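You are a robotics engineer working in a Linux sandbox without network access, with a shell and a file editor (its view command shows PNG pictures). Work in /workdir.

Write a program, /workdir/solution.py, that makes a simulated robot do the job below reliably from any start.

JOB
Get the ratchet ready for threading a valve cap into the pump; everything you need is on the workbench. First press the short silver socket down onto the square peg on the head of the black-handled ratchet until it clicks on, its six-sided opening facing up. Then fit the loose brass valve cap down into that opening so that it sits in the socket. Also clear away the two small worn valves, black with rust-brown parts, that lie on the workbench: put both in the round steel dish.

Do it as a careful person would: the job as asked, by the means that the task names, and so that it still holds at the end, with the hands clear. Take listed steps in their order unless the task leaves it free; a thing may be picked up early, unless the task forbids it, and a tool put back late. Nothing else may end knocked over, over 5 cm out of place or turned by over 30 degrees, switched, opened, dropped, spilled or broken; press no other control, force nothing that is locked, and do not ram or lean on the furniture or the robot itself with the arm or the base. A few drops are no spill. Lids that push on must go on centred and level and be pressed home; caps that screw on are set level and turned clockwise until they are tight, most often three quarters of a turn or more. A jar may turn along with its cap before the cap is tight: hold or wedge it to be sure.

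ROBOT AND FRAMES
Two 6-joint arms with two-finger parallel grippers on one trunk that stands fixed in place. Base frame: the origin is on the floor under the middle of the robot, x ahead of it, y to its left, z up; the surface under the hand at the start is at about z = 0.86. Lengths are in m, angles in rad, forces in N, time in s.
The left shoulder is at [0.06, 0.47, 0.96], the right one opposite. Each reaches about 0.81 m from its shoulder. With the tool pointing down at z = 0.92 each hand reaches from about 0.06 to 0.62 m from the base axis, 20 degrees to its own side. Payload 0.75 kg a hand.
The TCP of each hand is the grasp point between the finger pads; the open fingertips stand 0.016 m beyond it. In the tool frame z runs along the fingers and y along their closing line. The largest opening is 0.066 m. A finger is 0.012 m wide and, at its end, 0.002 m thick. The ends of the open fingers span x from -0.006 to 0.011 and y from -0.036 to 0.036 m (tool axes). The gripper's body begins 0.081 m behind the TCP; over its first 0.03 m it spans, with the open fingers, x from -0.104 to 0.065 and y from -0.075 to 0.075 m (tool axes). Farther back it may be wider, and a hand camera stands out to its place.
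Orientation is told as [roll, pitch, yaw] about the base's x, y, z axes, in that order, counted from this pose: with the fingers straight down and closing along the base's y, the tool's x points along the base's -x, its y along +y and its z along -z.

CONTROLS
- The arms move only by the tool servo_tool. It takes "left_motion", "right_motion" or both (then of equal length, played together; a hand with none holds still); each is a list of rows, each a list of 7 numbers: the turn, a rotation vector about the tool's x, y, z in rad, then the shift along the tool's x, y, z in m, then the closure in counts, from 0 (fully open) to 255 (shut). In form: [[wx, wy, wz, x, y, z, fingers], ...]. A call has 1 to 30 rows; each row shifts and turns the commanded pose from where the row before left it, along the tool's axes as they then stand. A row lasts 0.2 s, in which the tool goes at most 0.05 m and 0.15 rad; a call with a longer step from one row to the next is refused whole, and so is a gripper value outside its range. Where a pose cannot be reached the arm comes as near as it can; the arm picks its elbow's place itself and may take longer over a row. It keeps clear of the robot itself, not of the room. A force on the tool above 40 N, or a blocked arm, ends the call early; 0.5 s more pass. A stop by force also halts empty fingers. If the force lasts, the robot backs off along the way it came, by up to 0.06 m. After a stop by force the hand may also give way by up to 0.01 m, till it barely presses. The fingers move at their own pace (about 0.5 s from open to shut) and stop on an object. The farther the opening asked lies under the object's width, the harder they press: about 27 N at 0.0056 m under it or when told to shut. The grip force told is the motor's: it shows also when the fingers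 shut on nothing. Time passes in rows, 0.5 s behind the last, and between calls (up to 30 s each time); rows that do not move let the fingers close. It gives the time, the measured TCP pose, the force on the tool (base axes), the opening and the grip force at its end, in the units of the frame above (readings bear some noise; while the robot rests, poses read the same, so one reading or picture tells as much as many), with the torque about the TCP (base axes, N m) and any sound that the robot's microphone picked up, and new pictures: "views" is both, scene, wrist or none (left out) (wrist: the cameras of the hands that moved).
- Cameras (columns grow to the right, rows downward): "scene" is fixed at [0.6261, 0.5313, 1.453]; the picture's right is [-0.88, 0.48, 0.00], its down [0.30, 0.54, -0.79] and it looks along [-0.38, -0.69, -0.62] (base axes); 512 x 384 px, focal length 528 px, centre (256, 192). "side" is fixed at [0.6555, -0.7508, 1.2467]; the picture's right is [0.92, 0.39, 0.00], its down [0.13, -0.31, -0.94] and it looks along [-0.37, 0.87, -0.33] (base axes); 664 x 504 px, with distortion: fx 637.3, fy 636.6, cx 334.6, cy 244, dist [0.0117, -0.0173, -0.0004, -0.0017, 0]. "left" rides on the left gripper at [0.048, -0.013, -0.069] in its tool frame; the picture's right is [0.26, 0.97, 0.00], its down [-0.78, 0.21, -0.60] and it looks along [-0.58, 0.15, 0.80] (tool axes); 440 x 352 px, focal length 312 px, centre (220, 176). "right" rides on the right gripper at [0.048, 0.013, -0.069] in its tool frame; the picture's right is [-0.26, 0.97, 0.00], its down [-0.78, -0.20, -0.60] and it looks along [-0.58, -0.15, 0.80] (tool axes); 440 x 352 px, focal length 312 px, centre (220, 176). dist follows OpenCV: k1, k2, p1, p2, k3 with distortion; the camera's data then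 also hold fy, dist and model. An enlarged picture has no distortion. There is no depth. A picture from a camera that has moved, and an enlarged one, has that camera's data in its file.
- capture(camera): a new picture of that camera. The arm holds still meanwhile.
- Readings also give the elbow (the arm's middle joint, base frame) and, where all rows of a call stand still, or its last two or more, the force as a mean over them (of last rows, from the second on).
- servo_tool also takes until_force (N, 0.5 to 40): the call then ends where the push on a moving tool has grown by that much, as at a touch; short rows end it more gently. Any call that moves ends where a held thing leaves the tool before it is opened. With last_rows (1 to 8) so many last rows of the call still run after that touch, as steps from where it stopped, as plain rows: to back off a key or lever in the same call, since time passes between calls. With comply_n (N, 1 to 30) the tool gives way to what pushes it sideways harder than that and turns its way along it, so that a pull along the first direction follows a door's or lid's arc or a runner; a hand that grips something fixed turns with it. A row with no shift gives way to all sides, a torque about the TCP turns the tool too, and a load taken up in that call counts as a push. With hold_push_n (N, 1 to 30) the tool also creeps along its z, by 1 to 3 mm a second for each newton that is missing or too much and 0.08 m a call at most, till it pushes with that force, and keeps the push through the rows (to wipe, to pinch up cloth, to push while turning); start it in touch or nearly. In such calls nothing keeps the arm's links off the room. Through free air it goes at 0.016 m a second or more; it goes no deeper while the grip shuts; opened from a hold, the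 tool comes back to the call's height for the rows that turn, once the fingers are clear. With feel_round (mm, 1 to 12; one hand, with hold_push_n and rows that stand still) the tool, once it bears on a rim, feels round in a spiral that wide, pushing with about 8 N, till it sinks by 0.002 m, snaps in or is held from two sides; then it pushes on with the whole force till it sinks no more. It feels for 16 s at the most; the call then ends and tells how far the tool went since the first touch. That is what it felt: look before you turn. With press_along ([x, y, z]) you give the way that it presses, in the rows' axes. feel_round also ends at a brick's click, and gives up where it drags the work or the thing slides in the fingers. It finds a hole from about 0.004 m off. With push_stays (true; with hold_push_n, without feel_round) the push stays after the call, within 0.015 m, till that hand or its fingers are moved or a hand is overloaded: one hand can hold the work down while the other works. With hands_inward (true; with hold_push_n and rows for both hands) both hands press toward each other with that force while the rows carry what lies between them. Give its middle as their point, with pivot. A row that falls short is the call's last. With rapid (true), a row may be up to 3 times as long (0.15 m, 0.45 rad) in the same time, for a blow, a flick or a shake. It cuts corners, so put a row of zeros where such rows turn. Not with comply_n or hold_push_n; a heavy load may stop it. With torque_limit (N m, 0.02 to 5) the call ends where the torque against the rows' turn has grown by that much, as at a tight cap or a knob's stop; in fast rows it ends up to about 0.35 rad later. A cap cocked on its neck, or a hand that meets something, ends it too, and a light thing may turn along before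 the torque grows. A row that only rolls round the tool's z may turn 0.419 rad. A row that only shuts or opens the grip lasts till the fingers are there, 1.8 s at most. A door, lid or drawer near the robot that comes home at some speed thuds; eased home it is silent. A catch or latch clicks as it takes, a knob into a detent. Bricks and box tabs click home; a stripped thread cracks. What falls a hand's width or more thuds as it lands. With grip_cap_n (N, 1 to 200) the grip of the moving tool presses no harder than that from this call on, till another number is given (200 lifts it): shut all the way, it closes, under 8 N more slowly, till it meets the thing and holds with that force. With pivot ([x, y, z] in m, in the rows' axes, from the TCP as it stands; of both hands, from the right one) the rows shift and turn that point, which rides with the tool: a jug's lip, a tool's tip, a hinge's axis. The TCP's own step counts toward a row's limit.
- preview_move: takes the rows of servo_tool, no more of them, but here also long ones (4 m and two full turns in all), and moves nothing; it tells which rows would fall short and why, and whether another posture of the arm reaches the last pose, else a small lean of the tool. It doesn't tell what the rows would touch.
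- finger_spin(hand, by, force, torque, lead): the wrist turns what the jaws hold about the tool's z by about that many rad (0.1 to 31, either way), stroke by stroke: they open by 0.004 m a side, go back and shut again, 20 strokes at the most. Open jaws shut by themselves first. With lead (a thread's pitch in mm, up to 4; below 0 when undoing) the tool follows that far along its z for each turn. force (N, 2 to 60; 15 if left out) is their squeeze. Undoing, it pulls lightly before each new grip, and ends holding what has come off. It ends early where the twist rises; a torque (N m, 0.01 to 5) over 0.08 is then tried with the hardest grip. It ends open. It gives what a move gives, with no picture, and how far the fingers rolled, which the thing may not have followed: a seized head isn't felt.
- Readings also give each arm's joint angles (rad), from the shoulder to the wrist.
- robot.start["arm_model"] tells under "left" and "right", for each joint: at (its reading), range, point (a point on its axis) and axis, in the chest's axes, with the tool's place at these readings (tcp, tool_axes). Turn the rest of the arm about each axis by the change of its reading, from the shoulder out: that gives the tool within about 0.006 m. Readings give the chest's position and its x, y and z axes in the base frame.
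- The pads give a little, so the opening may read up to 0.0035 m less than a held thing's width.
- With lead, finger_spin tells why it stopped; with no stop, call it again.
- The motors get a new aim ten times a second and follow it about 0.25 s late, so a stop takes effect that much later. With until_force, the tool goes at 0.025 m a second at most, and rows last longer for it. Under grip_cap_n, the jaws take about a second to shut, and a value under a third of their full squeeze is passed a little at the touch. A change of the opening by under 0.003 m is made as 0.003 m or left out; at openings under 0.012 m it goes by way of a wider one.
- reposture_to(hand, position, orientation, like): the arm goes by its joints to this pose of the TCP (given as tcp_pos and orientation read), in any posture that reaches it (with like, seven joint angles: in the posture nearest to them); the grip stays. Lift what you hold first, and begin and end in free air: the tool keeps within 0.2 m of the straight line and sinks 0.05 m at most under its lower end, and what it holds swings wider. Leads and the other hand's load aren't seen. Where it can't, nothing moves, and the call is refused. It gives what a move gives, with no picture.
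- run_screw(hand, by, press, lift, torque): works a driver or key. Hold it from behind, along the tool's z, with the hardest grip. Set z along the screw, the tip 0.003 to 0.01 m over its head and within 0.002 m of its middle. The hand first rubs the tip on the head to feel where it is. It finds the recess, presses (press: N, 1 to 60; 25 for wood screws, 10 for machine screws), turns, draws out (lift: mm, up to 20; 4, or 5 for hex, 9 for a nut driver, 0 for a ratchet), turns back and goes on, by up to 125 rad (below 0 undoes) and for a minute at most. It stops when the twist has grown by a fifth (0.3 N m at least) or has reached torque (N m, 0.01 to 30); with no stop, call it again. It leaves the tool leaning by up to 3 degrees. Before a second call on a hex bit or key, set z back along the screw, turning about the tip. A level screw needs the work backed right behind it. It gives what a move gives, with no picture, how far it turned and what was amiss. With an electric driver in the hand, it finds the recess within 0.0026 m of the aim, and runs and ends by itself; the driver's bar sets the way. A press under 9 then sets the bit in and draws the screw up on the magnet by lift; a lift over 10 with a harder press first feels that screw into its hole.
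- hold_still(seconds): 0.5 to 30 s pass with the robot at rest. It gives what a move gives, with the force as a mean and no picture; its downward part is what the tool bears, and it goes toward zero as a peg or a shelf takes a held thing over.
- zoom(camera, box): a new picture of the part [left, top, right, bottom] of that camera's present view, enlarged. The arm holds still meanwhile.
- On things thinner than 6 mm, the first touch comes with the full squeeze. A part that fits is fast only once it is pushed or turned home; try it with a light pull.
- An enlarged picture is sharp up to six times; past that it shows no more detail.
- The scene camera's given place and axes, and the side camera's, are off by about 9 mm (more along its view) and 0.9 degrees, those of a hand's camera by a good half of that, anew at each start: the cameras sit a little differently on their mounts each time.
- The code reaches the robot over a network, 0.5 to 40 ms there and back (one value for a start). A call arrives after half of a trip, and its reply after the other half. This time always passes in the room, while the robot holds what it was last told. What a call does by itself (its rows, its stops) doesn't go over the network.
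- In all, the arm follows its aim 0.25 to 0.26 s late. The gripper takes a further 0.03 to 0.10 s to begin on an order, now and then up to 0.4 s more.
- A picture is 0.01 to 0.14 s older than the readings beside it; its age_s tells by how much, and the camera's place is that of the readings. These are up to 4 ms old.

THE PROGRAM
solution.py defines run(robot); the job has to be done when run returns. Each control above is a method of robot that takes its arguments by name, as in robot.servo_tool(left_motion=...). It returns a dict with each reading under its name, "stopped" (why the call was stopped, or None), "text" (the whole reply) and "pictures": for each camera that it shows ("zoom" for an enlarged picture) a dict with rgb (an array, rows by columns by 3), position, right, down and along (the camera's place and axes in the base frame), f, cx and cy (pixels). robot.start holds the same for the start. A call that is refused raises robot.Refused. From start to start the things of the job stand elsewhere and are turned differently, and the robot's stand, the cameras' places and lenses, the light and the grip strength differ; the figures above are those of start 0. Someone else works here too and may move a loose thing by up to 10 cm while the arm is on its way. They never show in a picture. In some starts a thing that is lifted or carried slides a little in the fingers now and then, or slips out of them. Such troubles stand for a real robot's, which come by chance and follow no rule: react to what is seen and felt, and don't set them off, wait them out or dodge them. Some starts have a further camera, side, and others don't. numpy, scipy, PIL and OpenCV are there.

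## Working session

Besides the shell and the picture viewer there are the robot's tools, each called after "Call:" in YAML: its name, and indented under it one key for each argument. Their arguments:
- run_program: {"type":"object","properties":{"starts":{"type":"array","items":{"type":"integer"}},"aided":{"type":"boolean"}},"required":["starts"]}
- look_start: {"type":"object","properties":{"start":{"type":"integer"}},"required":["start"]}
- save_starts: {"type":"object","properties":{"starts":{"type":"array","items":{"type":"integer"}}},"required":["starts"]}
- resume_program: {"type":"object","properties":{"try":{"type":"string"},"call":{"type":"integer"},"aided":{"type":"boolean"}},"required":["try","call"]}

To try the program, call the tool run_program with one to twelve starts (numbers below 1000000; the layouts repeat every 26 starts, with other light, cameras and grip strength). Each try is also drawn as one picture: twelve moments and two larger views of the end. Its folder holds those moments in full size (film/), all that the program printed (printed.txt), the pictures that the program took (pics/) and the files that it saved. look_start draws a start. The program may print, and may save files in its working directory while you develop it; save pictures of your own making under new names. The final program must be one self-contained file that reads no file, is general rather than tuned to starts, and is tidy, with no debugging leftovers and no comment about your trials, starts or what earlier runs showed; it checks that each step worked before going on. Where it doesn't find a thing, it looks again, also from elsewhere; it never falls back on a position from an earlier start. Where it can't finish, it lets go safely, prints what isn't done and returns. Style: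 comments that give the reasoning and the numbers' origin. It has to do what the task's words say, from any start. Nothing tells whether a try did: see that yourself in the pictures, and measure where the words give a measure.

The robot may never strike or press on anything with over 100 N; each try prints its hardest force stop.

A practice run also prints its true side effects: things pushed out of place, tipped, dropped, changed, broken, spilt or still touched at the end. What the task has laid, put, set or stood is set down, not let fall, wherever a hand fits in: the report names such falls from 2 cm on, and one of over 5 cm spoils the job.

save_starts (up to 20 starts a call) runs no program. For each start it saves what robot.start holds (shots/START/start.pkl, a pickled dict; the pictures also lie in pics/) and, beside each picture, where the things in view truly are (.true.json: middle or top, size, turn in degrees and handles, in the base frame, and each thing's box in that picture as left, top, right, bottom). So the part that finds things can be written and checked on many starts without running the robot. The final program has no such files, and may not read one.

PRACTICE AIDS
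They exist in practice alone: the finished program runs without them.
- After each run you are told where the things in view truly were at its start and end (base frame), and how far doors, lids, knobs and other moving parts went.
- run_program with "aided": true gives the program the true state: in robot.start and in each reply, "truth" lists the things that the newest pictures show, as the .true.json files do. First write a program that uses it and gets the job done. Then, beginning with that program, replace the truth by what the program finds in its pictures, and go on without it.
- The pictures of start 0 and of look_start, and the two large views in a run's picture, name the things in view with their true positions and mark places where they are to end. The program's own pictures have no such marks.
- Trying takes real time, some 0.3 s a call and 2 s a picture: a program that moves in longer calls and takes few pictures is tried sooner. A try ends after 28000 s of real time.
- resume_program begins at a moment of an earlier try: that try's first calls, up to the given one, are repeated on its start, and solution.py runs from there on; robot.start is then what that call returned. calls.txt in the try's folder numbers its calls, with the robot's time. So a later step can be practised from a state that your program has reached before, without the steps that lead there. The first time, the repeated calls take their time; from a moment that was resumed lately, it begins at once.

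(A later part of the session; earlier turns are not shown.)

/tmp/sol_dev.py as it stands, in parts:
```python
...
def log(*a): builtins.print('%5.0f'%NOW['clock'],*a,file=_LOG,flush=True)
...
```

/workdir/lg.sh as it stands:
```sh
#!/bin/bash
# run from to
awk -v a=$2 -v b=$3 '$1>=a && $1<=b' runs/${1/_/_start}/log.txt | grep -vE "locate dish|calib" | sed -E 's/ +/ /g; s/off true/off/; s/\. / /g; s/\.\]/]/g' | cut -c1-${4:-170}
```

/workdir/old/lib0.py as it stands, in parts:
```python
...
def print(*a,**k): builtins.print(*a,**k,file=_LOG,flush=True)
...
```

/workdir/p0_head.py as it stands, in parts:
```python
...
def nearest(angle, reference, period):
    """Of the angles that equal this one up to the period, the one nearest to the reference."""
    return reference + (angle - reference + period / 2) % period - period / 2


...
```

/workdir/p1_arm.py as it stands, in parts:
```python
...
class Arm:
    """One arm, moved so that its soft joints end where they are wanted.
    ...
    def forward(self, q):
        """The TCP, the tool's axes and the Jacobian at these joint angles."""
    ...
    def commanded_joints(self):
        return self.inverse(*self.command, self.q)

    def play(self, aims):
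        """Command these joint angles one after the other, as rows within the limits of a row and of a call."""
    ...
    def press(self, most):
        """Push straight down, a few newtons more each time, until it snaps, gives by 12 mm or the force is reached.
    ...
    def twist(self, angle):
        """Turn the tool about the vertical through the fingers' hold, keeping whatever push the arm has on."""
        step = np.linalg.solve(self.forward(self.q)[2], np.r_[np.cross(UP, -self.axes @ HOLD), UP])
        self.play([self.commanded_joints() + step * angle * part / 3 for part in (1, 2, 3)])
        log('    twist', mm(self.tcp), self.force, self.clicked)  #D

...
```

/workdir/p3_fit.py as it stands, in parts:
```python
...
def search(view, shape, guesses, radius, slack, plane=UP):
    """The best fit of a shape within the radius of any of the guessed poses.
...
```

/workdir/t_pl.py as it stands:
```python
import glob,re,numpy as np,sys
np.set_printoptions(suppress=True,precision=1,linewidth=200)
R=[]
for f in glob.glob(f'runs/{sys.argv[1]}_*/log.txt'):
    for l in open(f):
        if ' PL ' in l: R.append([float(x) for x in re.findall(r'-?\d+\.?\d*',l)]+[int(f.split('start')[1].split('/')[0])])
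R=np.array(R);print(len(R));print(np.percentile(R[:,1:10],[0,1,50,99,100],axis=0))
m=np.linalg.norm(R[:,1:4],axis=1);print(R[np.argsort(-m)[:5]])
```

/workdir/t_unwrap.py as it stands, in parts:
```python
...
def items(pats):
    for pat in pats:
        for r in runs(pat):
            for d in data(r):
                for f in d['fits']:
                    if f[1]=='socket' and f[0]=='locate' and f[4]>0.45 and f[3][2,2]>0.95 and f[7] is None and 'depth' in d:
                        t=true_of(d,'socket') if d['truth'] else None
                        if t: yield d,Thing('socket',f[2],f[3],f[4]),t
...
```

```bash
cd /workdir && cat > t_press.py <<'E'
import glob,re,sys,numpy as np
for f in sorted(glob.glob('runs/0[56]*_start*/log.txt')):
    L=[l for l in open(f) if re.search(r' press | twist | righted |SETBACK',l)]
    out=[];cur=[];last=None
    for l in L:
        w=l.split()
        if w[1]=='righted': out.append('R'+(l.split('true')[1].strip().replace('  ',' ') if 'true' in l else ''));continue
        if 'SETBACK' in l:
            if 'limit' in l: out.append('STOP')
            continue
        n=[float(x) for x in re.findall(r'-?\d+\.?\d*',l)]
        cur.append((w[1],n[3],n[6],'True' in l,n[0],np.linalg.norm(n[4:7])))
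    if not cur: continue
    # split into presses
    segs=[[cur[0]]]
    for a,b in zip(cur,cur[1:]):
        if b[0]=='press' and (a[0]=='twist' or b[4]-a[4]>3): segs.append([b])
        else: segs[-1].append(b)
    s=' | '.join('n%d dz%.0f F%.0f/%.0f tw%d %s'%(sum(x[0]=='press' for x in g),g[0][1]-min(x[1] for x in g),max(x[2] for x in g),max(x[5] for x in g),sum(x[0]=='twist' for x in g),'OK' if g[-1][3] else '--') for g in segs)
    if len(segs)>1 or len(sys.argv)>1 or any(x[0]=='twist' for x in cur): print(f.split('/')[1],s,[o for o in out][:3])
    else: N=globals().setdefault('N1',[]);N.append((max(x[2] for x in cur),cur[0][1]-min(x[1] for x in cur)))
N=np.array(N1);print(len(N),np.percentile(N,[0,10,50,90,100],axis=0).round(1).T)
E
python3 t_press.py | cut -c1-230
```

```text
050_start37 n6 dz5 F28/29 tw0 -- | n7 dz1 F31/33 tw0 -- | n6 dz0 F30/34 tw0 -- ['R-0 -0 -5 tilt 2 yaw -3']
055_start37 n7 dz8 F25/28 tw2 OK ['R0 -0 -7 tilt 1 yaw -4']
057_start46 n6 dz17 F22/25 tw3 -- | n7 dz3 F29/30 tw1 OK ['R1 -0 -8 tilt 3 yaw -0']
060_start122 n5 dz1 F22/23 tw1 OK ['R0 -0 -0 tilt 1 yaw 1', 'R-0 -0 -8 tilt 0 yaw 1']
060_start124 n6 dz6 F24/25 tw2 OK ['R-0 -1 -7 tilt 4 yaw -1']
062_start141 n6 dz18 F23/26 tw3 -- | n6 dz2 F27/30 tw0 OK ['R1 1 -7 tilt 2 yaw 0']
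062_start149 n6 dz11 F24/29 tw3 -- | n11 dz6 F31/37 tw1 OK ['R1 -0 -5 tilt 2 yaw -0']
063_start156 n6 dz13 F17/18 tw3 -- | n4 dz2 F21/23 tw0 OK ['R-0 -0 -5 tilt 1 yaw -2']
063_start159 n5 dz1 F22/24 tw1 OK ['R-0 0 -6 tilt 1 yaw -0']
065_start169 n8 dz18 F20/23 tw3 -- | n9 dz6 F28/28 tw0 -- ['R-0 -1 -4 tilt 4 yaw 0', 'STOP']
91 [[ 8.8 16.  20.2 23.  30.3]
 [ 0.8  1.2  1.9  4.9 10.9]]
```

View /workdir/runs/065_start169/film/04_138s.png

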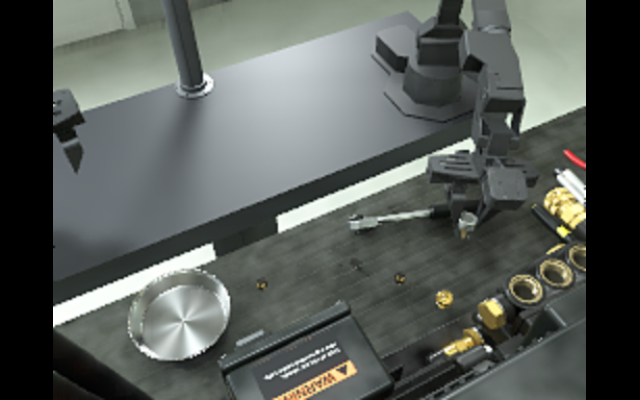

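```bash
cd /workdir && ls; awk '{print}' runs/065_start169/calls.txt | awk 'NR>=78 && NR<=135' | cut -c1-200
```

```text
__pycache__
a.txt
b.txt
c.txt
d0_log.py
d1_aided.py
d2_dev.py
d3_tip.py
dev.sh
e1.py
e2.py
ed.py
final.sh
lay.py
lg.sh
log.txt
m.png
m2.png
m_cap.png
m_cap_h.png
m_hand0.png
m_scene0.png
m_scene1.png
m_socket.png
m_socket_h.png
m_valve.png
mk.sh
mounts.pkl
old
p0_head.py
p1_arm.py
p2_plan.py
p3_fit.py
p4_see.py
p5_bench.py
p6_job.py
pegv.pkl
pics
rs.py
runs
sh.py
shots
sockfits.pkl
sockv.pkl
solution.py
sp.py
start0
sv.py
t_146.py
t_171.py
t_a.py
t_cl.py
t_cov.py
t_d.py
t_det.py
t_dial.py
t_dish.py
t_dish2.py
t_dish3.py
t_dish4.py
t_drive.py
t_e.py
t_eng.py
t_eng2.py
t_eng3.py
t_exp.py
t_f0.py
t_f1.py
t_far.py
t_fine.py
t_fine2.py
t_h.py
t_head.py
t_head2.py
t_id.py
t_lie.py
t_lie2.py
t_line.py
t_line2.py
t_line3.py
t_lk.py
t_lk2.py
t_load.py
t_load2.py
t_noise.py
t_p.py
t_p2.py
t_pg.py
t_pl.py
t_plan.py
t_plan2.py
t_plan3.py
t_press.py
t_prof.py
t_r.py
t_rat.py
t_reach.py
t_rest.py
t_rim.py
t_s.py
t_sv.py
t_sv2.py
t_sweep.py
t_tmp.py
t_tone.py
t_tone2.py
t_tone3.py
t_tune.py
t_unwrap.py
t_v.py
t_v2.py
t_v3.py
t_v4.py
t_wheel.py
t_yaw.py
t_z.py
t_z2.py
tools.py
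vt.py
x_cap.py
x_drive.py
x_lift.py
x_press.py
x_show.py
x_slack.py
x_twist.py
78 94.2 s servo_tool
79 95.1 s servo_tool
80 96.1 s hold_still
81 96.1 s zoom
82 96.3 s zoom
83 97.6 s servo_tool
84 99.0 s servo_tool
85 100.1 s servo_tool
86 101.0 s servo_tool
87 101.9 s servo_tool
88 102.8 s servo_tool
89 104.4 s servo_tool
90 105.7 s servo_tool
91 106.8 s servo_tool
92 108.0 s servo_tool
93 109.1 s servo_tool
94 110.3 s servo_tool
95 111.3 s hold_still
96 111.3 s zoom
97 112.1 s servo_tool
98 112.8 s servo_tool
99 113.7 s servo_tool
100 114.4 s servo_tool
101 115.1 s servo_tool
102 115.8 s servo_tool
103 116.6 s servo_tool
104 117.4 s servo_tool
105 118.5 s servo_tool
106 119.7 s servo_tool
107 120.8 s servo_tool
108 121.5 s servo_tool
109 122.5 s servo_tool
110 124.2 s servo_tool
111 125.1 s servo_tool
112 125.8 s servo_tool
113 126.5 s servo_tool
114 127.2 s servo_tool
115 128.0 s servo_tool
116 128.7 s servo_tool
117 129.4 s servo_tool
118 130.1 s servo_tool
119 130.8 s servo_tool
120 131.6 s servo_tool
121 132.6 s servo_tool
122 133.3 s servo_tool
123 135.0 s servo_tool
124 137.9 s servo_tool
125 139.3 s servo_tool
126 140.3 s hold_still
127 140.3 s zoom
128 140.5 s zoom
129 144.2 s zoom
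130 145.3 s servo_tool
131 146.2 s servo_tool
132 147.1 s servo_tool
133 148.0 s servo_tool
134 149.0 s servo_tool
135 149.7 s servo_tool
```

```bash
cd /workdir && cat x_press.py x_twist.py; cat ed.py; cat runs/065_start169/printed.txt | head -20 | cut -c1-250
```

```text
def log(*a): pass
def mm(v): return (np.array(v)*1e3).round(1)
np.set_printoptions(legacy='1.25',suppress=True)
_read=Arm.read
def read(self,reply): self.reply=reply;_read(self,reply)
Arm.read=read
def run(robot):
    a=Arm(robot,'left' if robot.start['left_opening']<0.04 else 'right');a.closure=255.0;z0=a.tcp.copy()
    def say(tag):
        T={t['name']:t for t in a.reply.get('truth') or []};s,p=T.get('wrench socket'),T.get('ratchet wrench drive')
        x=(mm(np.array(s['centre'])-p['centre']-[0,0,0.0215]),s.get('tilt'),mm(p['centre'])[:2]) if s and p else ''
        print(tag,mm(a.tcp-z0),a.force.round(),*x,a.clicked)
    say('start')
    for k in range(11):
        q=a.commanded_joints()-0.015*a.forward(a.q)[2][2]
        a.play([q]);say('press')
        if not a.clicked and a.force[2]>11:
            J=a.forward(a.q)[2]
            a.play([q+np.linalg.solve(J,np.r_[0.004*heading(t),0,0,0]) for t in np.arange(7)*np.pi/3]+[q]);say('  wiggle')
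        if a.clicked or a.force[2]>33 or z0[2]-a.tcp[2]>0.012: break
def log(*a): pass
def mm(v): return (np.array(v)*1e3).round(1)
np.set_printoptions(legacy='1.25',suppress=True)
_read=Arm.read
def read(self,reply): self.reply=reply;_read(self,reply)
Arm.read=read
def run(robot):
    a=Arm(robot,'left');a.closure=255.0;z0=a.tcp.copy()
    def say(tag):
        T={t['name']:t for t in a.reply.get('truth') or []};s,p,w=T.get('wrench socket'),T.get('ratchet wrench drive'),T.get('ratchet wrench')
        x=(mm(np.array(s['centre'])-p['centre']-[0,0,0.011]),'tilt',s.get('tilt'),'twist',round(nearest(s['yaw']-w['yaw']-5.5-p['now'],0,90),1),'drive',p['now']) if s and p and w else ''
        print(tag,mm(a.tcp-z0),a.force.round(),*x,a.clicked)
    def truth(): a.read(robot.hold_still(seconds=0.5));a.reply=robot.capture(camera='left')
    if a.opening>0.04: a.fingers(0)
    truth();say('start')
    def twist(t):
        J=a.forward(a.q)[2];q=a.commanded_joints();dq=np.linalg.solve(J,np.r_[np.cross(UP,-a.axes@HOLD),UP])
        a.play([q+dq*t*k/3 for k in (1,2,3)]);truth();say('twist')
    for t in (0.06,0.06,0.06,-0.09,-0.09):
        twist(t)
        if a.clicked: break
def sub(f,a,b,n=1):
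    s=open(f).read();assert s.count(a)==n,(f,a,s.count(a));open(f,'w').write(s.replace(a,b))
def block(f,start,end,new):
    s=open(f).read();assert s.count(start)==1,(start,s.count(start));i=s.index(start);j=s.index(end,i+len(start)) if end else len(s);open(f,'w').write(s[:i]+new+s[j:])
Looking again: stopped in row 1 (left hand): the force on the tool passed its limit at 40 N (the readings are from after the stop); the commanded pose is now the measured one.
Looking again: the head of the ratchet cannot be made out.
Looking again: the head of the ratchet cannot be made out.
Looking again: the head of the ratchet cannot be made out.
Looking again: the head of the ratchet cannot be made out.
Looking again: the head of the ratchet cannot be made out.
Looking again: the head of the ratchet cannot be made out.
Looking again: the head of the ratchet cannot be made out.
Looking again: the head of the ratchet cannot be made out.
Looking again: the head of the ratchet cannot be made out.
Not done: the socket is not on the ratchet, and so the cap is not in it.
```

```bash
cd /workdir && cat > x_p2.py <<'E'
def log(*a): pass
def mm(v): return (np.array(v)*1e3).round(1)
np.set_printoptions(legacy='1.25',suppress=True)
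_read=Arm.read
def read(self,reply): self.reply=reply;_read(self,reply)
Arm.read=read
def run(robot):
    a=Arm(robot,'left');a.closure=255.0;z0=a.tcp.copy()
    def say(tag):
        T={t['name']:t for t in a.reply.get('truth') or []};s,p,w=T.get('wrench socket'),T.get('ratchet wrench drive'),T.get('ratchet wrench')
        x=(mm(np.array(s['centre'])-p['centre']-[0,0,0.011]),'tilt',s.get('tilt'),p.get('tilt'),'twist',round(nearest(s['yaw']-w['yaw']-5.5-p['now'],0,90),1),'drive',p['now'],mm(p['centre'])) if s and p and w else ''
        print(tag,mm(a.tcp-z0),a.force.round(),a.opening,*x,a.clicked)
    def truth(): a.read(robot.hold_still(seconds=0.5));a.reply=robot.capture(camera='left')
    truth();say('start')
    for k in range(11):
        try: a.play([a.commanded_joints()-0.015*a.forward(a.q)[2][2]])
        except Setback as s: print(s);truth();say('stop');break
        truth();say('press')
        if a.clicked: break
E
cat p0_head.py p1_arm.py x_p2.py > solution.py
```

```text
(no output)
```

Call:
resume_program:
  try: "065_start169"
  call: 96
  aided: true

```text
start 169: the program ran to its end; ended at 121 s after 17 calls; force stops 0; side effects: socket is still touched; picture: runs/066_start169/film.png
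truly, at the start (base frame, m): ratchet wrench drive middle [0.36, -0.008, 0.887], turned to -0.0 degrees (shut 0.0, open 360.0); brass valve cap middle [0.527, 0.161, 0.873], turned -147.0 degrees; wrench socket middle [0.431, 0.244, 0.876], turned 149.0 degrees; worn valve middle [0.363, -0.077, 0.869], turned 117.0 degrees; steel parts dish middle [0.371, -0.21, 0.881], turned 102.0 degrees; worn valve middle [0.457, 0.126, 0.869], turned 106.0 degrees; ratchet wrench reversing dial middle [0.36, -0.008, 0.863], turned to -0.0 degrees (shut 0.0, open 40.0); ratchet wrench middle [0.36, 0.103, 0.874], turned -90.0 degrees; wheel middle [0.593, -0.134, 0.962], turned to -0.0 degrees (shut 0.0, open 360.0); coupler sleeve middle [0.618, 0.168, 1.209], slid to -0.0 (shut 0.0, open 0.005); off button middle [0.616, -0.162, 1.194], slid to -0.0 (shut 0.0, open 0.004); on button middle [0.616, -0.162, 1.214], slid to -0.0 (shut 0.0, open 0.004); flat screwdriver middle [0.552, 0.417, 0.87], turned 1.0 degrees; relief valve middle [0.68, 0.011, 1.144], turned 0.0 degrees; brass blanking plug middle [0.685, 0.033, 1.208], turned 0.0 degrees; torque setting grip middle [0.449, 0.509, 0.874], turned to 0.0 degrees (shut 0.0, open 300.0)
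truly, at the end (base frame, m): ratchet wrench drive middle [0.36, -0.009, 0.887], turned to -0.1 degrees (shut 0.0, open 360.0); brass valve cap middle [0.527, 0.161, 0.873], turned -147.0 degrees; wrench socket middle [0.36, -0.01, 0.898], turned 95.0 degrees; worn valve middle [0.363, -0.077, 0.869], turned 117.0 degrees; steel parts dish middle [0.371, -0.21, 0.881], turned 102.0 degrees; worn valve middle [0.457, 0.126, 0.869], turned 106.0 degrees; ratchet wrench reversing dial middle [0.36, -0.009, 0.863], turned to 0.4 degrees (shut 0.0, open 40.0); ratchet wrench middle [0.361, 0.102, 0.874], turned -90.0 degrees; wheel middle [0.593, -0.134, 0.962], turned to -0.0 degrees (shut 0.0, open 360.0); off button middle [0.616, -0.162, 1.194], slid to -0.0 (shut 0.0, open 0.004); on button middle [0.616, -0.162, 1.214], slid to -0.0 (shut 0.0, open 0.004); relief valve middle [0.68, 0.011, 1.144], turned 0.0 degrees; warning tag middle [0.689, -0.306, 1.099], turned to -0.0 degrees (shut 0.0, open 80.0); coupler sleeve middle [0.618, 0.168, 1.209], slid to -0.0 (shut 0.0, open 0.005); brass blanking plug middle [0.685, 0.033, 1.208], turned 0.0 degrees; flat screwdriver middle [0.552, 0.417, 0.87], turned 1.0 degrees
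truly, parts that move: ratchet wrench drive turns from 0 (shut) to 360 (open) degrees: -0 at the start, -0.1 to 0.2 on the way, -0.1 at the end; ratchet wrench reversing dial turns from 0 (shut) to 40 (open) degrees: -0 at the start, -0 to 0.4 on the way, 0.4 at the end; wheel turns from 0 (shut) to 360 (open) degrees: -0 at the start, -0 to -0 on the way, -0 at the end; coupler sleeve slides from 0 (shut) to 5 (open) mm: -0 at the start, -0 to -0 on the way, -0 at the end; off button slides from 0 (shut) to 4 (open) mm: -0 at the start, -0 to -0 on the way, -0 at the end; on button slides from 0 (shut) to 4 (open) mm: -0 at the start, -0 to -0 on the way, -0 at the end; torque setting grip turns from 0 (shut) to 300 (open) degrees: 0 at the start, 0 to 0 on the way, 0 at the end; warning tag turns from 0 (shut) to 80 (open) degrees: -0 at the start, -0 to -0 on the way, -0 at the end
start [ 0.1 -0.1  0. ] [-10.  20.  -4.] 0.0314 [ 0. -1.  6.] tilt 4 None twist 0.4 drive 0.1 [360.  -9. 887.] False
press [ 0.3  0.  -3.4] [-10.  18.  -0.] 0.0314 [ 0. -1.  2.] tilt 5 None twist 0.4 drive 0.1 [360.  -9. 887.] False
press [ 0.3  0.  -3.7] [-2.  5.  5.] 0.0314 [ 0. -1.  2.] tilt 5 None twist 0.4 drive 0.1 [360.  -9. 887.] False
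press [ 0.4  0.  -5.3] [  7. -11.  16.] 0.0314 [ 0. -1.  1.] tilt 4 None twist 0.4 drive 0.1 [360.  -9. 887.] False
press [ 0.3  0.2 -5.4] [-3. 10. 12.] 0.0314 [ 0. -1.  1.] tilt 4 None twist 0.5 drive 0.0 [360.  -9. 887.] False
press [ 0.2  0.7 -6.7] [ 2. -1. 18.] 0.0314 [ 0. -1.  0.] tilt 1 None twist -0.4 drive -0.1 [360.  -9. 887.] True
```

Call:
resume_program:
  try: "065_start169"
  call: 111
  aided: true

```text
start 169: the program ran to its end; ended at 144 s after 32 calls; force stops 1, the hardest at 40 N; side effects: socket is still touched; picture: runs/067_start169/film.png
truly, at the start (base frame, m): ratchet wrench drive middle [0.36, -0.008, 0.887], turned to -0.0 degrees (shut 0.0, open 360.0); brass valve cap middle [0.527, 0.161, 0.873], turned -147.0 degrees; wrench socket middle [0.431, 0.244, 0.876], turned 149.0 degrees; worn valve middle [0.363, -0.077, 0.869], turned 117.0 degrees; steel parts dish middle [0.371, -0.21, 0.881], turned 102.0 degrees; worn valve middle [0.457, 0.126, 0.869], turned 106.0 degrees; ratchet wrench reversing dial middle [0.36, -0.008, 0.863], turned to -0.0 degrees (shut 0.0, open 40.0); ratchet wrench middle [0.36, 0.103, 0.874], turned -90.0 degrees; wheel middle [0.593, -0.134, 0.962], turned to -0.0 degrees (shut 0.0, open 360.0); coupler sleeve middle [0.618, 0.168, 1.209], slid to -0.0 (shut 0.0, open 0.005); off button middle [0.616, -0.162, 1.194], slid to -0.0 (shut 0.0, open 0.004); on button middle [0.616, -0.162, 1.214], slid to -0.0 (shut 0.0, open 0.004); flat screwdriver middle [0.552, 0.417, 0.87], turned 1.0 degrees; relief valve middle [0.68, 0.011, 1.144], turned 0.0 degrees; brass blanking plug middle [0.685, 0.033, 1.208], turned 0.0 degrees; torque setting grip middle [0.449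, 0.509, 0.874], turned to 0.0 degrees (shut 0.0, open 300.0)
truly, at the end (base frame, m): ratchet wrench drive middle [0.359, -0.008, 0.887], turned to -0.1 degrees (shut 0.0, open 360.0); brass valve cap middle [0.527, 0.161, 0.873], turned -147.0 degrees; wrench socket middle [0.359, -0.008, 0.899], turned 87.0 degrees; worn valve middle [0.363, -0.077, 0.869], turned 117.0 degrees; steel parts dish middle [0.371, -0.21, 0.881], turned 102.0 degrees; worn valve middle [0.457, 0.126, 0.869], turned 106.0 degrees; ratchet wrench reversing dial middle [0.359, -0.008, 0.863], turned to 1.6 degrees (shut 0.0, open 40.0); ratchet wrench middle [0.367, 0.103, 0.874], turned -94.0 degrees; wheel middle [0.593, -0.134, 0.962], turned to -0.0 degrees (shut 0.0, open 360.0); off button middle [0.616, -0.162, 1.194], slid to -0.0 (shut 0.0, open 0.004); on button middle [0.616, -0.162, 1.214], slid to -0.0 (shut 0.0, open 0.004); relief valve middle [0.68, 0.011, 1.144], turned 0.0 degrees; warning tag middle [0.689, -0.306, 1.099], turned to -0.0 degrees (shut 0.0, open 80.0); coupler sleeve middle [0.618, 0.168, 1.209], slid to -0.0 (shut 0.0, open 0.005); brass blanking plug middle [0.685, 0.033, 1.208], turned 0.0 degrees; flat screwdriver middle [0.552, 0.417, 0.87], turned 1.0 degrees
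truly, parts that move: ratchet wrench drive turns from 0 (shut) to 360 (open) degrees: -0 at the start, -0.2 to 1.5 on the way, -0.1 at the end; ratchet wrench reversing dial turns from 0 (shut) to 40 (open) degrees: -0 at the start, -0 to 1.7 on the way, 1.6 at the end; wheel turns from 0 (shut) to 360 (open) degrees: -0 at the start, -0 to -0 on the way, -0 at the end; coupler sleeve slides from 0 (shut) to 5 (open) mm: -0 at the start, -0 to -0 on the way, -0 at the end; off button slides from 0 (shut) to 4 (open) mm: -0 at the start, -0 to -0 on the way, -0 at the end; on button slides from 0 (shut) to 4 (open) mm: -0 at the start, -0 to -0 on the way, -0 at the end; torque setting grip turns from 0 (shut) to 300 (open) degrees: 0 at the start, 0 to 0 on the way, 0 at the end; warning tag turns from 0 (shut) to 80 (open) degrees: -0 at the start, -0 to -0 on the way, -0 at the end
start [0. 0. 0.] [-2.  3.  3.] 0.0281 [0. 0. 2.] tilt 1 None twist -4.3 drive -0.2 [359.  -8. 887.] False
press [0.1 0.  0. ] [-10.  17.   1.] 0.0281 [0. 0. 2.] tilt 1 None twist -4.3 drive -0.2 [359.  -8. 887.] False
press [ 0.2  0.  -0.1] [-5. 10.  6.] 0.0281 [0. 0. 2.] tilt 1 None twist -4.3 drive -0.2 [359.  -8. 887.] False
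press [ 0.4  0.  -0.3] [ 2. -2. 14.] 0.0281 [0. 0. 2.] tilt 0 None twist -4.3 drive -0.2 [359.  -8. 887.] False
press [ 0.7  0.3 -0.9] [-0.  4. 15.] 0.0281 [0. 0. 2.] tilt 0 None twist -4.3 drive -0.2 [359.  -8. 887.] False
press [-0.1  0.7 -4.9] [  6. -15.  21.] 0.0279 [0. 0. 2.] tilt 0 None twist -4.3 drive -0.2 [359.  -8. 887.] False
press [-0.2  0.8 -6. ] [-2.  5. 17.] 0.028 [0. 0. 1.] tilt 0 None twist -4.3 drive -0.2 [359.  -8. 887.] False
press [-0.2  0.9 -6.2] [  5. -12.  27.] 0.028 [0. 0. 1.] tilt 0 None twist -4.3 drive -0.2 [359.  -8. 887.] False
press [-0.3  0.9 -6.3] [-2.  4. 23.] 0.028 [0. 0. 1.] tilt 1 None twist -4.3 drive -0.2 [359.  -8. 887.] False
press [-0.7  0.9 -6.9] [  9. -16.  33.] 0.028 [0. 0. 1.] tilt 1 None twist -4.3 drive -0.2 [359.  -8. 887.] False
stopped in row 1 (left hand): the force on the tool passed its limit at 40 N (the readings are from after the stop); the commanded pose is now the measured one
stop [-0.6  0.8 -7.1] [  9. -17.   7.] 0.0281 [0. 0. 1.] tilt 1 None twist -4.4 drive -0.1 [359.  -8. 887.] False
```

```bash
cd /workdir && cat > t_press2.py <<'E'
import glob,re,sys,numpy as np
R=[]
for f in sorted(glob.glob('runs/0[56]*_start*/log.txt')):
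    op=None;cur=[];fy=None;rel=None;tr=None
    for l in open(f):
        w=l.split()
        if len(w)<2: continue
        if w[1]=='opening' and not cur: op=float(w[2])*1e3
        if w[1]=='thread' and not cur: th=l
        if w[1]=='righted' and not cur: tr=l
        if w[1]=='press':
            n=[float(x) for x in re.findall(r'-?\d+\.?\d*',l)];cur.append((n[3],n[6],'True' in l))
        elif cur and w[1]!='HEARD': break
    if cur: R.append((op,cur[0][0]-cur[-1][0],cur[-1][1],cur[-1][2],f.split('/')[1],th.split('[')[1][:26],tr.split('true')[1].strip() if 'true' in tr else ''))
R.sort()
ops=np.array([r[0] for r in R]);print(np.histogram(ops,np.arange(26,34,0.5)))
for lo,hi in((0,28.5),(28.5,29.5),(29.5,30.5),(30.5,40)):
    g=[r for r in R if lo<=r[0]<hi]
    if g: print(lo,hi,len(g),'click',sum(r[3] for r in g),'dz',np.percentile([r[1] for r in g],[50,90]).round(1),'F',np.percentile([r[2] for r in g],[50,90]).round(1))
for r in R:
    if not r[3] or r[1]>6: print('%.1f %.1f %.1f'%r[:3],*r[3:])
E
python3 t_press2.py
```

```text
(array([ 0,  0, 15, 27,  4,  0,  0,  0,  3,  9, 13, 30,  0,  0,  0]), array([26. , 26.5, 27. , 27.5, 28. , 28.5, 29. , 29.5, 30. , 30.5, 31. ,
       31.5, 32. , 32.5, 33. , 33.5]))
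0 28.5 46 click 45 dz [1.6 2.7] F [20.6 23. ]
29.5 30.5 3 click 3 dz [2. 3.] F [23.5 24.9]
30.5 40 52 click 43 dz [2.9 6.4] F [20.4 23. ]
27.7 0.2 22.2 False 060_start122 left yaw -19 lean 15 cost  -0 -0 -8 tilt 0 yaw 1
30.7 3.5 24.0 False 060_start124 left yaw -39 lean 14 cost  -0 -1 -7 tilt 4 yaw -1
30.8 2.2 24.1 False 062_start149 left yaw -104 lean 14 cost 1 -0 -5 tilt 2 yaw -0
31.4 6.1 23.0 False 062_start141 left yaw -84 lean 15 cost  1 1 -7 tilt 2 yaw 0
31.4 9.9 20.7 True 057_start53 left yaw -92 lean 19 cost  1 0 -5 tilt 3 yaw -0
31.4 10.9 20.4 True 063_start163 left yaw -87 lean 15 cost  0 0 -8 tilt 4 yaw 1
31.5 5.3 29.8 False 050_start37 left yaw -83 lean 16 cost  -0 -0 -5 tilt 2 yaw -3
31.5 5.3 22.1 False 057_start46 left yaw -46 lean 14 cost  1 -0 -8 tilt 3 yaw -0
31.5 6.4 21.5 True 055_start46 left yaw -47 lean 13 cost  0 -0 -8 tilt 5 yaw -1
31.5 17.8 20.5 False 065_start169 left yaw -46 lean 16 cost  -0 -1 -4 tilt 4 yaw 0
31.6 2.1 24.8 False 055_start37 left yaw -83 lean 15 cost  0 -0 -7 tilt 1 yaw -4
31.6 13.3 16.6 False 063_start156 left yaw -54 lean 17 cost  -0 -0 -5 tilt 1 yaw -2
31.7 0.5 22.2 False 063_start159 left yaw -31 lean 15 cost  -0 0 -6 tilt 1 yaw -0
31.9 6.6 19.4 True 062_start147 left yaw -87 lean 14 cost  -0 0 -6 tilt 6 yaw 1
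```

```bash
cd /workdir && cat > t_press3.py <<'E'
import glob,re,sys,numpy as np
R=[]
for f in sorted(glob.glob('runs/0[56]*_start*/log.txt')):
    st=0
    for l in open(f):
        m=re.search(r'fetch socket\(.* t(\d+) y(-?\d+).*best \[(\w+) yaw (-?\d+) lean (-?\d+)',l)
        if m: t,y,h,hy,ln=m.groups();st=1 if int(t)<20 else 0
        elif st==1 and ' opening ' in l: op=float(l.split()[2])*1e3;st=2
        elif st==2 and ' load socket' in l:
            y2=int(re.search(r' y(-?\d+)',l).group(1));R.append(((int(hy)+90-int(y)+30)%60-30,(int(hy)+90-y2+30)%60-30,op,int(ln),h=='left'));st=0
R=np.array(R)
for a in range(-30,30,5):
    g=R[(R[:,0]>=a)&(R[:,0]<a+5)]
    print(a,len(g),np.sort(g[:,2]).round(1)[::max(1,len(g)//8)],'after',np.sort(g[:,1])[::max(1,len(g)//5)])
E
python3 t_press3.py
```

```text
-30 10 [27.3 27.3 27.4 27.4 27.4 27.5 27.6 27.7 27.7 27.8] after [-30. -30. -29. -29. -28.]
-25 10 [27.3 27.3 27.4 27.4 27.6 27.6 27.8 27.8 27.9 27.9] after [-30. -30. -29. -28. -27.]
-20 6 [27.3 27.4 27.6 27.6 28.1 30.5] after [-29. -28. -28. -26. -18. -12.]
-15 15 [27.4 28.1 28.1 30.4 30.4 30.4 30.6 30.7 30.9 31.  31.1 31.1 31.2 31.2
 31.2] after [-28. -23. -15. -12. -11.]
-10 7 [30.7 31.3 31.4 31.4 31.5 31.5 31.6] after [-30.  -9.  -7.  -6.  -6.  -6.  -5.]
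-5 16 [31.4 31.5 31.6 31.6 31.6 31.7 31.7 31.9] after [-7. -3. -3. -2. -2.  1.]
0 7 [31.5 31.5 31.5 31.6 31.6 31.7 31.7] after [-2.  1.  6.  6.  6.  6.  8.]
5 9 [31.3 31.4 31.4 31.5 31.5 31.5 31.5 31.6 31.6] after [5. 5. 5. 5. 5. 5. 5. 6. 6.]
10 4 [30.7 30.8 30.8 30.8] after [12. 12. 13. 13.]
15 4 [27.5 27.5 27.5 28. ] after [21. 24. 28. 29.]
20 6 [27.2 27.4 27.5 27.7 27.8 29.9] after [-30. -30. -29.  20.  26.  29.]
25 13 [27.3 27.4 27.5 27.5 27.5 27.5 27.5 27.6 27.6 27.7 27.8 28.1 28.2] after [-30.  26.  27.  28.  29.  29.  29.]
```

```bash
cd /workdir && cat > t_press4.py <<'E'
import glob,re,sys,numpy as np
R=[]
for f in sorted(glob.glob('runs/0[56]*_start*/log.txt')):
    op=None;th=None
    for l in open(f):
        w=l.split()
        if len(w)<2: continue
        if w[1]=='opening': op=float(w[2])*1e3
        if w[1]=='thread':
            if th: R.append(th+[0])
            th=[op,int(w[2]),f.split('/')[1],'']
        if th and w[1] in('righted',): th[3]=l.split('righted')[1].strip()
        if th and w[1]=='press': R.append(th+[1]);th=None
        if th and w[1]=='SETBACK': th[3]+=' '+l.split('SETBACK')[1][:50].strip();R.append(th+[0]);th=None
for lo,hi in((0,29),(29,40)):
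    g=[r for r in R if lo<=r[0]<hi];print(lo,hi,len(g),sum(r[-1] for r in g))
    for r in g:
        if not r[-1]: print('   ',*r[:-1])
E
python3 t_press4.py; cat t_plan2.py | head -60
```

```text
0 29 58 46
    27.599999999999998 0 055_start41 3.9 -5.2 -3.9 | true 0 -0 -5 tilt 1 yaw 1
    28.2 0 057_start48  stopped in row 3 (left hand): the held thing left
    27.3 0 059_start113  stopped in row 2 (left hand): the held thing left
    27.3 0 059_start113 6.0 -1.8 -4.6 | true -0 -1 1 tilt 1 yaw -0
    27.7 0 060_start122 8.2 -4.3 2.3 | true 0 -0 -0 tilt 1 yaw 1
    27.3 0 060_start126 7.7 3.2 -2.4 | true -2 -1 1 tilt 0 yaw 28
    28.1 0 063_start157 5.7 1.3 -2.6 | true 0 0 1 tilt 2 yaw -9
    27.5 0 064_start165 5.8 -3.9 0.1 | true -2 -2 1 tilt 0 yaw -0
    27.799999999999997 0 065_start171 4.7 -4.1 2.7 | true -1 0 1 tilt 1 yaw -30
    27.799999999999997 1 065_start171 5.2 -3.1 3.7 | true -1 -1 1 tilt 2 yaw -30
    27.799999999999997 2 065_start171 1.8 -6.5 1.7 | true -1 -1 1 tilt 1 yaw -30 the socket does not go onto the peg
    28.1 0 065_start174  stopped in row 7 (left hand): the held thing left
29 40 61 55
    29.9 0 050_start37  the peg is not where it was
    31.099999999999998 0 057_start57 13.3 -0.5 -3.3 | true 1 -0 1 tilt 6 yaw 18
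    31.6 0 057_start58 -0.6 0.7 -4.4 | true -1 0 -8 tilt 6 yaw 0
    31.6 0 060_start129 6.4 3.2 -4.3 | true 1 -2 1 tilt 1 yaw -3
    30.700000000000003 0 062_start148 9.0 -2.6 4.4 | true -0 -0 -0 tilt 3 yaw 13
    31.0 0 063_start161 -2.0 0.3 -4.3 | true -1 0 -5 tilt 8 yaw 1
import time,tools
exec(''.join(open(f).read() for f in ('p0_head.py','p1_arm.py','p2_plan.py','p3_fit.py','p4_see.py','p5_bench.py','p6_job.py')))
class Rb: pass
class Stop(Exception): pass
OUT=[]
def log(*a):
    if a[0]=='fetch': OUT.append(a[3]+('' if a[3]==a[5] else '>'+a[5]) if a[3] else 'None>'+str(a[5]));raise Stop
def brief(t): return ''
def way_text(w): return w and '%s%.0f/%.0f c%.0f'%(w.hand.name[0],np.degrees(bearing(w.axes[:,1])-np.pi/2),np.degrees(lean_of(w.axes)),w.cost)
NM={'wrench socket':'socket','brass valve cap':'cap','worn valve':'valve','steel parts dish':'dish','ratchet wrench drive':'ratchet'}
for s in range(26):
    rb=Rb();rb.start=tools.start(s);j=Job(rb);t0=time.time();OUT.clear()
    T=[Thing(NM[t['name']],np.r_[t['centre'][:2],BENCH],turn(np.radians(t.get('yaw',90))*UP),1.0) for t in tools.truth(s) if t['name'] in NM]
    K=lambda k:[t for t in T if t.kind==k]
    j.ratchet,j.dish=K('ratchet')[0],K('dish')[0];j.washer=Thing('washer',j.ratchet.foot+[0.233-0.012,-0.126,0.102]);left=K('socket')+K('cap')+K('valve')
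    while left:
        t=left.pop(0);j.leads=list(left);j.find=lambda k:(t,None);j.find_socket=lambda:t;j.keys=[np.pi/6]
        try:
            if t.kind=='socket': j.mount_socket()
            elif t.kind=='cap': j.socket=Thing('socket',j.ratchet.foot+SEAT*UP);j.seat_cap()
            else: j.cap=Thing('cap',j.socket.at(0.015));j.store_valve()
        except Stop: pass
    print(s,' | '.join(OUT),'%.1fs'%(time.time()-t0))
```

```bash
cd /workdir && cat > t_press5.py <<'E'
import glob,re,sys,numpy as np
from collections import Counter
C=Counter()
for f in sorted(glob.glob('runs/0[3456]*_start*/log.txt')):
    op=None;kind=None
    for l in open(f):
        w=l.split()
        if len(w)<2: continue
        m=re.search(r'fetch (\w+)\(',l)
        if m: kind=m.group(1)
        if w[1]=='opening' and kind:
            op=float(w[2])*1e3;t0=float(w[0]);key=(kind,op>29);C[key+('n',)]+=1
        if 'held thing left' in l and op: C[key+('slip',)]+=1;print(f.split('/')[1],kind,round(op,1),float(w[0])-t0) if kind=='socket' else 0
print(sorted(C.items()))
E
python3 t_press5.py
```

```text
033_start12 socket 28.1 5.0
033_start12 socket 31.5 4.0
033_start12 socket 31.5 5.0
033_start13 socket 31.3 4.0
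033_start6 socket 28.1 6.0
033_start9 socket 31.0 5.0
057_start48 socket 28.2 4.0
059_start113 socket 27.3 4.0
065_start174 socket 28.1 7.0
[(('cap', False, 'n'), 237), (('cap', False, 'slip'), 23), (('socket', False, 'n'), 108), (('socket', False, 'slip'), 5), (('socket', True, 'n'), 103), (('socket', True, 'slip'), 4), (('valve', False, 'n'), 373), (('valve', False, 'slip'), 4)]
```

```bash
cd /workdir && python3 - <<'E'
s=open('x_p2.py').read()
i=s.index("    truth();say('start')")
s=s[:i]+"""    truth();say('start')
    a.press(20);truth();say('pressed')
    for k in range(3):
        if a.clicked: break
        a.twist(0.06);truth();say('twist')
"""
open('x_p3.py','w').write(s)
E
cat p0_head.py p1_arm.py x_p3.py > solution.py
```

```text
(no output)
```

Call:
resume_program:
  try: "065_start169"
  call: 111
  aided: true

```text
start 169: the program ran to its end; ended at 137 s after 18 calls; force stops 0; side effects: socket is still touched; picture: runs/068_start169/film.png
truly, at the start (base frame, m): ratchet wrench drive middle [0.36, -0.008, 0.887], turned to -0.0 degrees (shut 0.0, open 360.0); brass valve cap middle [0.527, 0.161, 0.873], turned -147.0 degrees; wrench socket middle [0.431, 0.244, 0.876], turned 149.0 degrees; worn valve middle [0.363, -0.077, 0.869], turned 117.0 degrees; steel parts dish middle [0.371, -0.21, 0.881], turned 102.0 degrees; worn valve middle [0.457, 0.126, 0.869], turned 106.0 degrees; ratchet wrench reversing dial middle [0.36, -0.008, 0.863], turned to -0.0 degrees (shut 0.0, open 40.0); ratchet wrench middle [0.36, 0.103, 0.874], turned -90.0 degrees; wheel middle [0.593, -0.134, 0.962], turned to -0.0 degrees (shut 0.0, open 360.0); coupler sleeve middle [0.618, 0.168, 1.209], slid to -0.0 (shut 0.0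, open 0.005); off button middle [0.616, -0.162, 1.194], slid to -0.0 (shut 0.0, open 0.004); on button middle [0.616, -0.162, 1.214], slid to -0.0 (shut 0.0, open 0.004); flat screwdriver middle [0.552, 0.417, 0.87], turned 1.0 degrees; relief valve middle [0.68, 0.011, 1.144], turned 0.0 degrees; brass blanking plug middle [0.685, 0.033, 1.208], turned 0.0 degrees; torque setting grip middle [0.449, 0.509, 0.874], turned to 0.0 degrees (shut 0.0, open 300.0)
truly, at the end (base frame, m): ratchet wrench drive middle [0.359, -0.008, 0.887], turned to 1.8 degrees (shut 0.0, open 360.0); brass valve cap middle [0.527, 0.161, 0.873], turned -147.0 degrees; wrench socket middle [0.359, -0.008, 0.899], turned 94.0 degrees; worn valve middle [0.363, -0.077, 0.869], turned 117.0 degrees; steel parts dish middle [0.371, -0.21, 0.881], turned 102.0 degrees; worn valve middle [0.457, 0.126, 0.869], turned 106.0 degrees; ratchet wrench reversing dial middle [0.359, -0.008, 0.863], turned to 1.4 degrees (shut 0.0, open 40.0); ratchet wrench middle [0.366, 0.103, 0.874], turned -94.0 degrees; wheel middle [0.593, -0.134, 0.962], turned to -0.0 degrees (shut 0.0, open 360.0); off button middle [0.616, -0.162, 1.194], slid to -0.0 (shut 0.0, open 0.004); on button middle [0.616, -0.162, 1.214], slid to -0.0 (shut 0.0, open 0.004); relief valve middle [0.68, 0.011, 1.144], turned 0.0 degrees; warning tag middle [0.689, -0.306, 1.099], turned to -0.0 degrees (shut 0.0, open 80.0); coupler sleeve middle [0.618, 0.168, 1.209], slid to -0.0 (shut 0.0, open 0.005); brass blanking plug middle [0.685, 0.033, 1.208], turned 0.0 degrees; flat screwdriver middle [0.552, 0.417, 0.87], turned 1.0 degrees
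truly, parts that move: ratchet wrench drive turns from 0 (shut) to 360 (open) degrees: -0 at the start, -0.2 to 1.8 on the way, 1.8 at the end; ratchet wrench reversing dial turns from 0 (shut) to 40 (open) degrees: -0 at the start, -0 to 1.4 on the way, 1.4 at the end; wheel turns from 0 (shut) to 360 (open) degrees: -0 at the start, -0 to -0 on the way, -0 at the end; coupler sleeve slides from 0 (shut) to 5 (open) mm: -0 at the start, -0 to -0 on the way, -0 at the end; off button slides from 0 (shut) to 4 (open) mm: -0 at the start, -0 to -0 on the way, -0 at the end; on button slides from 0 (shut) to 4 (open) mm: -0 at the start, -0 to -0 on the way, -0 at the end; torque setting grip turns from 0 (shut) to 300 (open) degrees: 0 at the start, 0 to 0 on the way, 0 at the end; warning tag turns from 0 (shut) to 80 (open) degrees: -0 at the start, -0 to -0 on the way, -0 at the end
start [0. 0. 0.] [-2.  3.  3.] 0.0281 [0. 0. 2.] tilt 1 None twist -4.3 drive -0.2 [359.  -8. 887.] False
pressed [ 0.   0.5 -4.8] [  8. -14.  20.] 0.028 [0. 0. 2.] tilt 0 None twist -4.3 drive -0.2 [359.  -8. 887.] False
twist [-0.3  0.8 -6.5] [-0.  1. 15.] 0.0276 [0. 0. 1.] tilt 1 None twist -3.4 drive -0.1 [359.  -8. 887.] False
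twist [-0.6  1.1 -6.5] [-6. 12. 12.] 0.0274 [0. 0. 1.] tilt 1 None twist -1.0 drive 0.5 [359.  -8. 887.] False
twist [-0.5  1.1 -6.4] [-7. 14. 13.] 0.0274 [0. 0. 1.] tilt 1 None twist 0.7 drive 1.8 [359.  -8. 887.] False
```

```bash
cd /workdir && ./lg.sh 065_177 100 260 170 | grep -vE "#[0-9]+ (locate|load\?)" | head -60; python3 t_pl.py 06
```

```text
 100 press [366.8 43.3 915 ] [-5.4 9.2 1.3] False
 100 press [366.9 43.2 914.7] [ 1.5 -1.8 9.8] False
 101 press [366.7 43 914.5] [-4.3 6.3 9.2] False
 102 press [366.7 43.1 914.2] [-4.3 4.8 14 ] False
 102 HEARD heard: snap
 102 press [366.9 43.4 912.4] [ 5.4 -9.3 18 ] True
 105 inspect [365.6 43.7 875 ] [right yaw 60 lean 17 cost 0.0]
 114 inspect [491.7 103.1 860 ] [left yaw -45 lean 17 cost 0.0]
 121 notice cap(491,67,0 t0 y0 s0.88)
 121 #34 identify cap(499,58,-4 t1 y9 s0.66) d [ 8 -9.2 -3.9] | off [ 6 5 -4] tilt 0
 136 SETBACK stopped in row 4 (right hand): the force on the tool passed its limit at 40 N (the readings are from after the stop); the commanded pose is now the measured 
 166 survey ratchet(359,63,0 t0 y90 s1.00) dish(469,-173,10 t4 y2 s0.86) washer(585,-46,102 t94 y-174 s0.71) valve(408,216,0 t0 y0 s1.00) valve(453,37,0 t0 y0 s1.00) valv
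 166 inspect [359.2 62.8 875 ] [right yaw 60 lean 17 cost 0.0]
 174 inspect [526.3 153.8 860 ] [left yaw -30 lean 17 cost 0.0]
 181 notice cap(523,103,0 t0 y0 s0.83) cap(539,89,0 t0 y0 s0.47)
 181 #51 identify cap(533,94,-4 t1 y2 s0.68) d [ 9.7 -9.2 -3.6] | off [ 7 5 -4] tilt 0
 191 PL [-2.7 -3.7 -6.9] [ -4 -14 3 -13 1 2]
 191 SETBACK something is in the hand's way
 219 survey ratchet(360,60,0 t0 y90 s1.00) dish(472,-175,4 t4 y2 s0.87) washer(592,-47,102 t93 y178 s0.82) valve(453,33,0 t0 y0 s1.00) valve(412,221,0 t0 y0 s1.00) valve(
 219 inspect [360.4 59.9 875 ] [right yaw 60 lean 17 cost 0.0]
 226 inspect [530.1 147.2 860 ] [left yaw -90 lean 17 cost 1.2]
 235 notice cap(526,91,0 t0 y0 s0.97)
 235 #66 identify cap(527,91,-6 t2 y1 s0.69) d [ 0.5 -0.3 -6.1] | off [ 1 1 -7] tilt 0
 244 PL [-2.8 -2.6 -7.4] [ -5 -14 0 -10 1 4]
 244 SETBACK something is in the hand's way
0Traceback (most recent call last):
  File "/workdir/t_pl.py", line 7, in <module>
    R=np.array(R);print(len(R));print(np.percentile(R[:,1:10],[0,1,50,99,100],axis=0))
                                                    ~^^^^^^^^
IndexError: too many indices for array: array is 1-dimensional, but 2 were indexed
```

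```bash
cd /workdir && grep -E " PL |SETBACK|fetch|TIP| opening" runs/065_start177/log.txt | sed -E 's/ +/ /g' | cut -c1-150 | head -50; awk '$1>=118 && $1<=137' runs/065_start177/log.txt | cut -c1-170; python3 t_pl.py '06[2-5]'; awk '$2>120 && $2<138' runs/065_start177/calls.txt
```

```text
 46 fetch socket(494,194,-1 t2 y-3 s0.68) direct [left yaw -45 lean 15 cost 0.3] best [left yaw -45 lean 15 cost 0.3]
 56 PL [ 0.1 -2.7 1. ] [-4. -2. 7. -3. -2. -4.]
 58 PL [-1.3 -1.4 -0.8] [-5. -4. 7. -6. -6. -3.]
 60 PL [-0.4 -1. -0.5] [-6. -4. 6. -5. -2. -3.]
 61 opening 0.0312
 84 PL [ 0.1 2.3 -1.4] [ -4. -2. -3. 2. 1. -10.]
 85 PL [ 0. 1.8 -0. ] [-2. 2. -5. -4. -1. -4.]
 86 PL [ 1.9 1.9 -1. ] [ 2. 1. -10. 9. 8. -9.]
 136 SETBACK stopped in row 4 (right hand): the force on the tool passed its limit at 40 N (the readings are from after the stop); the commanded pose 
 191 PL [-2.7 -3.7 -6.9] [ -4. -14. 3. -13. 1. 2.]
 191 SETBACK something is in the hand's way
 244 PL [-2.8 -2.6 -7.4] [ -5. -14. 0. -10. 1. 4.]
 244 SETBACK something is in the hand's way
 300 PL [ -4.3 -0.6 -10.1] [ -2. -13. -9. -21. 1. 18.]
 300 SETBACK something is in the hand's way
 352 PL [ -1.8 -1.9 -11. ] [ -2. -17. -2. -5. 11. 1.]
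 352 SETBACK something is in the hand's way
 409 PL [ -1.8 -0.1 -11.2] [ -0. -14. -8. -2. 12. -7.]
 409 SETBACK something is in the hand's way
 464 PL [-0.6 -0.8 -8.7] [ 1. -18. 2. -21. 1. 20.]
 464 SETBACK something is in the hand's way
 515 PL [ -3.9 -2.1 -10.1] [ -5. -12. -8. -4. 10. -9.]
 515 SETBACK something is in the hand's way
 565 PL [ -2.6 -1.7 -11.4] [ -3. -20. -3. -19. 5. 16.]
 565 SETBACK something is in the hand's way
 619 PL [ 0.8 -0.4 -9.6] [ 3. -21. 5. -20. 2. 22.]
 619 SETBACK something is in the hand's way
 634 fetch valve(410,203,-5 t1 y6 s0.66) direct None best [left yaw -15 lean -10 cost 11.2]
 643 PL [ 2.3 1.4 -2.4] [ 4. -10. 8. 4. -4. 6.]
 644 PL [ 0.4 2.4 -2.6] [ 9. -6. -5. 0. 8. 10.]
 647 PL [-2.8 -1.4 -5. ] [ 2. -14. -9. -2. 12. 12.]
 648 PL [ 0.1 -1.4 -1.6] [ 3. -17. -2. -4. 9. 9.]
 649 opening 0.0152
 673 fetch valve(311,6,0 t2 y50 s0.71) direct [right yaw 60 lean 15 cost 0.2] best [right yaw 60 lean 15 cost 0.2]
 688 PL [1. 0.6 7.1] [-0. 12. 2. 5. -2. -6.]
 689 PL [-0.6 -0.1 2.6] [ -4. 18. -8. 14. 8. -12.]
 692 PL [0.7 1. 1.8] [ -2. 11. 0. 10. 3. -13.]
 693 PL [0.7 0.6 0. ] [-0. 11. -2. 5. 8. -2.]
 694 opening 0.0152
 723 fetch valve(442,20,3 t1 y39 s0.71) direct [right yaw 75 lean 30 cost 5.3] best [right yaw 75 lean 30 cost 5.3]
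 737 PL [-1. -0.8 2.3] [ 0. 17. -5. 1. 2. -5.]
 739 PL [ 0.7 -0.7 2.3] [ 3. 17. -7. -4. 4. 5.]
 741 PL [ 1.6 -0.1 -0.2] [ 4. 10. -6. -3. 8. 6.]
 742 PL [-1.8 0.1 -0.2] [ 0. 16. -15. -1. 14. -1.]
 743 opening 0.0148
  121   notice cap(491,67,0 t0 y0 s0.88)
  121    #34 identify cap(499,58,-4 t1 y9 s0.66) d [ 8.  -9.2 -3.9] | off true [ 6.  5. -4.] tilt 0
  121    #35 locate cap(498,58,-4 t1 y9 s0.69) d [-0.1  0.3  0.2] | off true [ 6.  5. -4.] tilt 0
  132    #36 locate cap(520,93,2 t2 y6 s0.45) d [21.1 35.1  5.9] | off true [-6.  4.  2.] tilt 0
  132    #37 locate cap(523,97,3 t1 y4 s0.43) d [3.  3.6 1. ] | off true [-4.  8.  3.] tilt 0
  134    #38 locate cap(528,98,5 t6 y3 s0.68) d [5.4 1.2 1.5] | off true [1. 9. 4.] tilt 0
  134    #39 locate cap(528,97,5 t8 y3 s0.71) d [ 0.2 -0.6  0.2] | off true [0. 9. 4.] tilt 0
  136 SETBACK stopped in row 4 (right hand): the force on the tool passed its limit at 40 N (the readings are from after the stop); the commanded pose is now the measured
615
[[ -4.3  -3.7 -11.4  -9.  -21.  -22.  -36.  -12.  -34. ]
 [ -2.8  -2.6  -8.5  -6.  -14.  -16.  -21.9 -10.  -24.7]
 [ -0.1  -0.1   0.    0.    1.   -2.   -3.    1.    1. ]
 [  2.6   2.3   3.1   6.   15.   11.   16.   12.   18. ]
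 [  3.7   3.1   7.1   9.   18.   17.   29.   14.   30. ]]
[[565.   -2.6  -1.7 -11.4  -3.  -20.   -3.  -19.    5.   16.  177. ]
 [409.   -1.8  -0.1 -11.2  -0.  -14.   -8.   -2.   12.   -7.  177. ]
 [352.   -1.8  -1.9 -11.   -2.  -17.   -2.   -5.   11.    1.  177. ]
 [515.   -3.9  -2.1 -10.1  -5.  -12.   -8.   -4.   10.   -9.  177. ]
 [300.   -4.3  -0.6 -10.1  -2.  -13.   -9.  -21.    1.   18.  177. ]]
107 120.3 s servo_tool
108 121.3 s hold_still
109 121.3 s capture
110 121.4 s zoom
111 122.1 s zoom
112 124.8 s servo_tool
113 125.5 s servo_tool
114 129.8 s servo_tool
115 131.0 s servo_tool
116 132.0 s hold_still
117 132.0 s zoom
118 132.1 s zoom
119 133.0 s servo_tool
120 134.0 s hold_still
121 134.1 s zoom
122 134.1 s zoom
123 135.8 s servo_tool
124 137.1 s servo_tool
```

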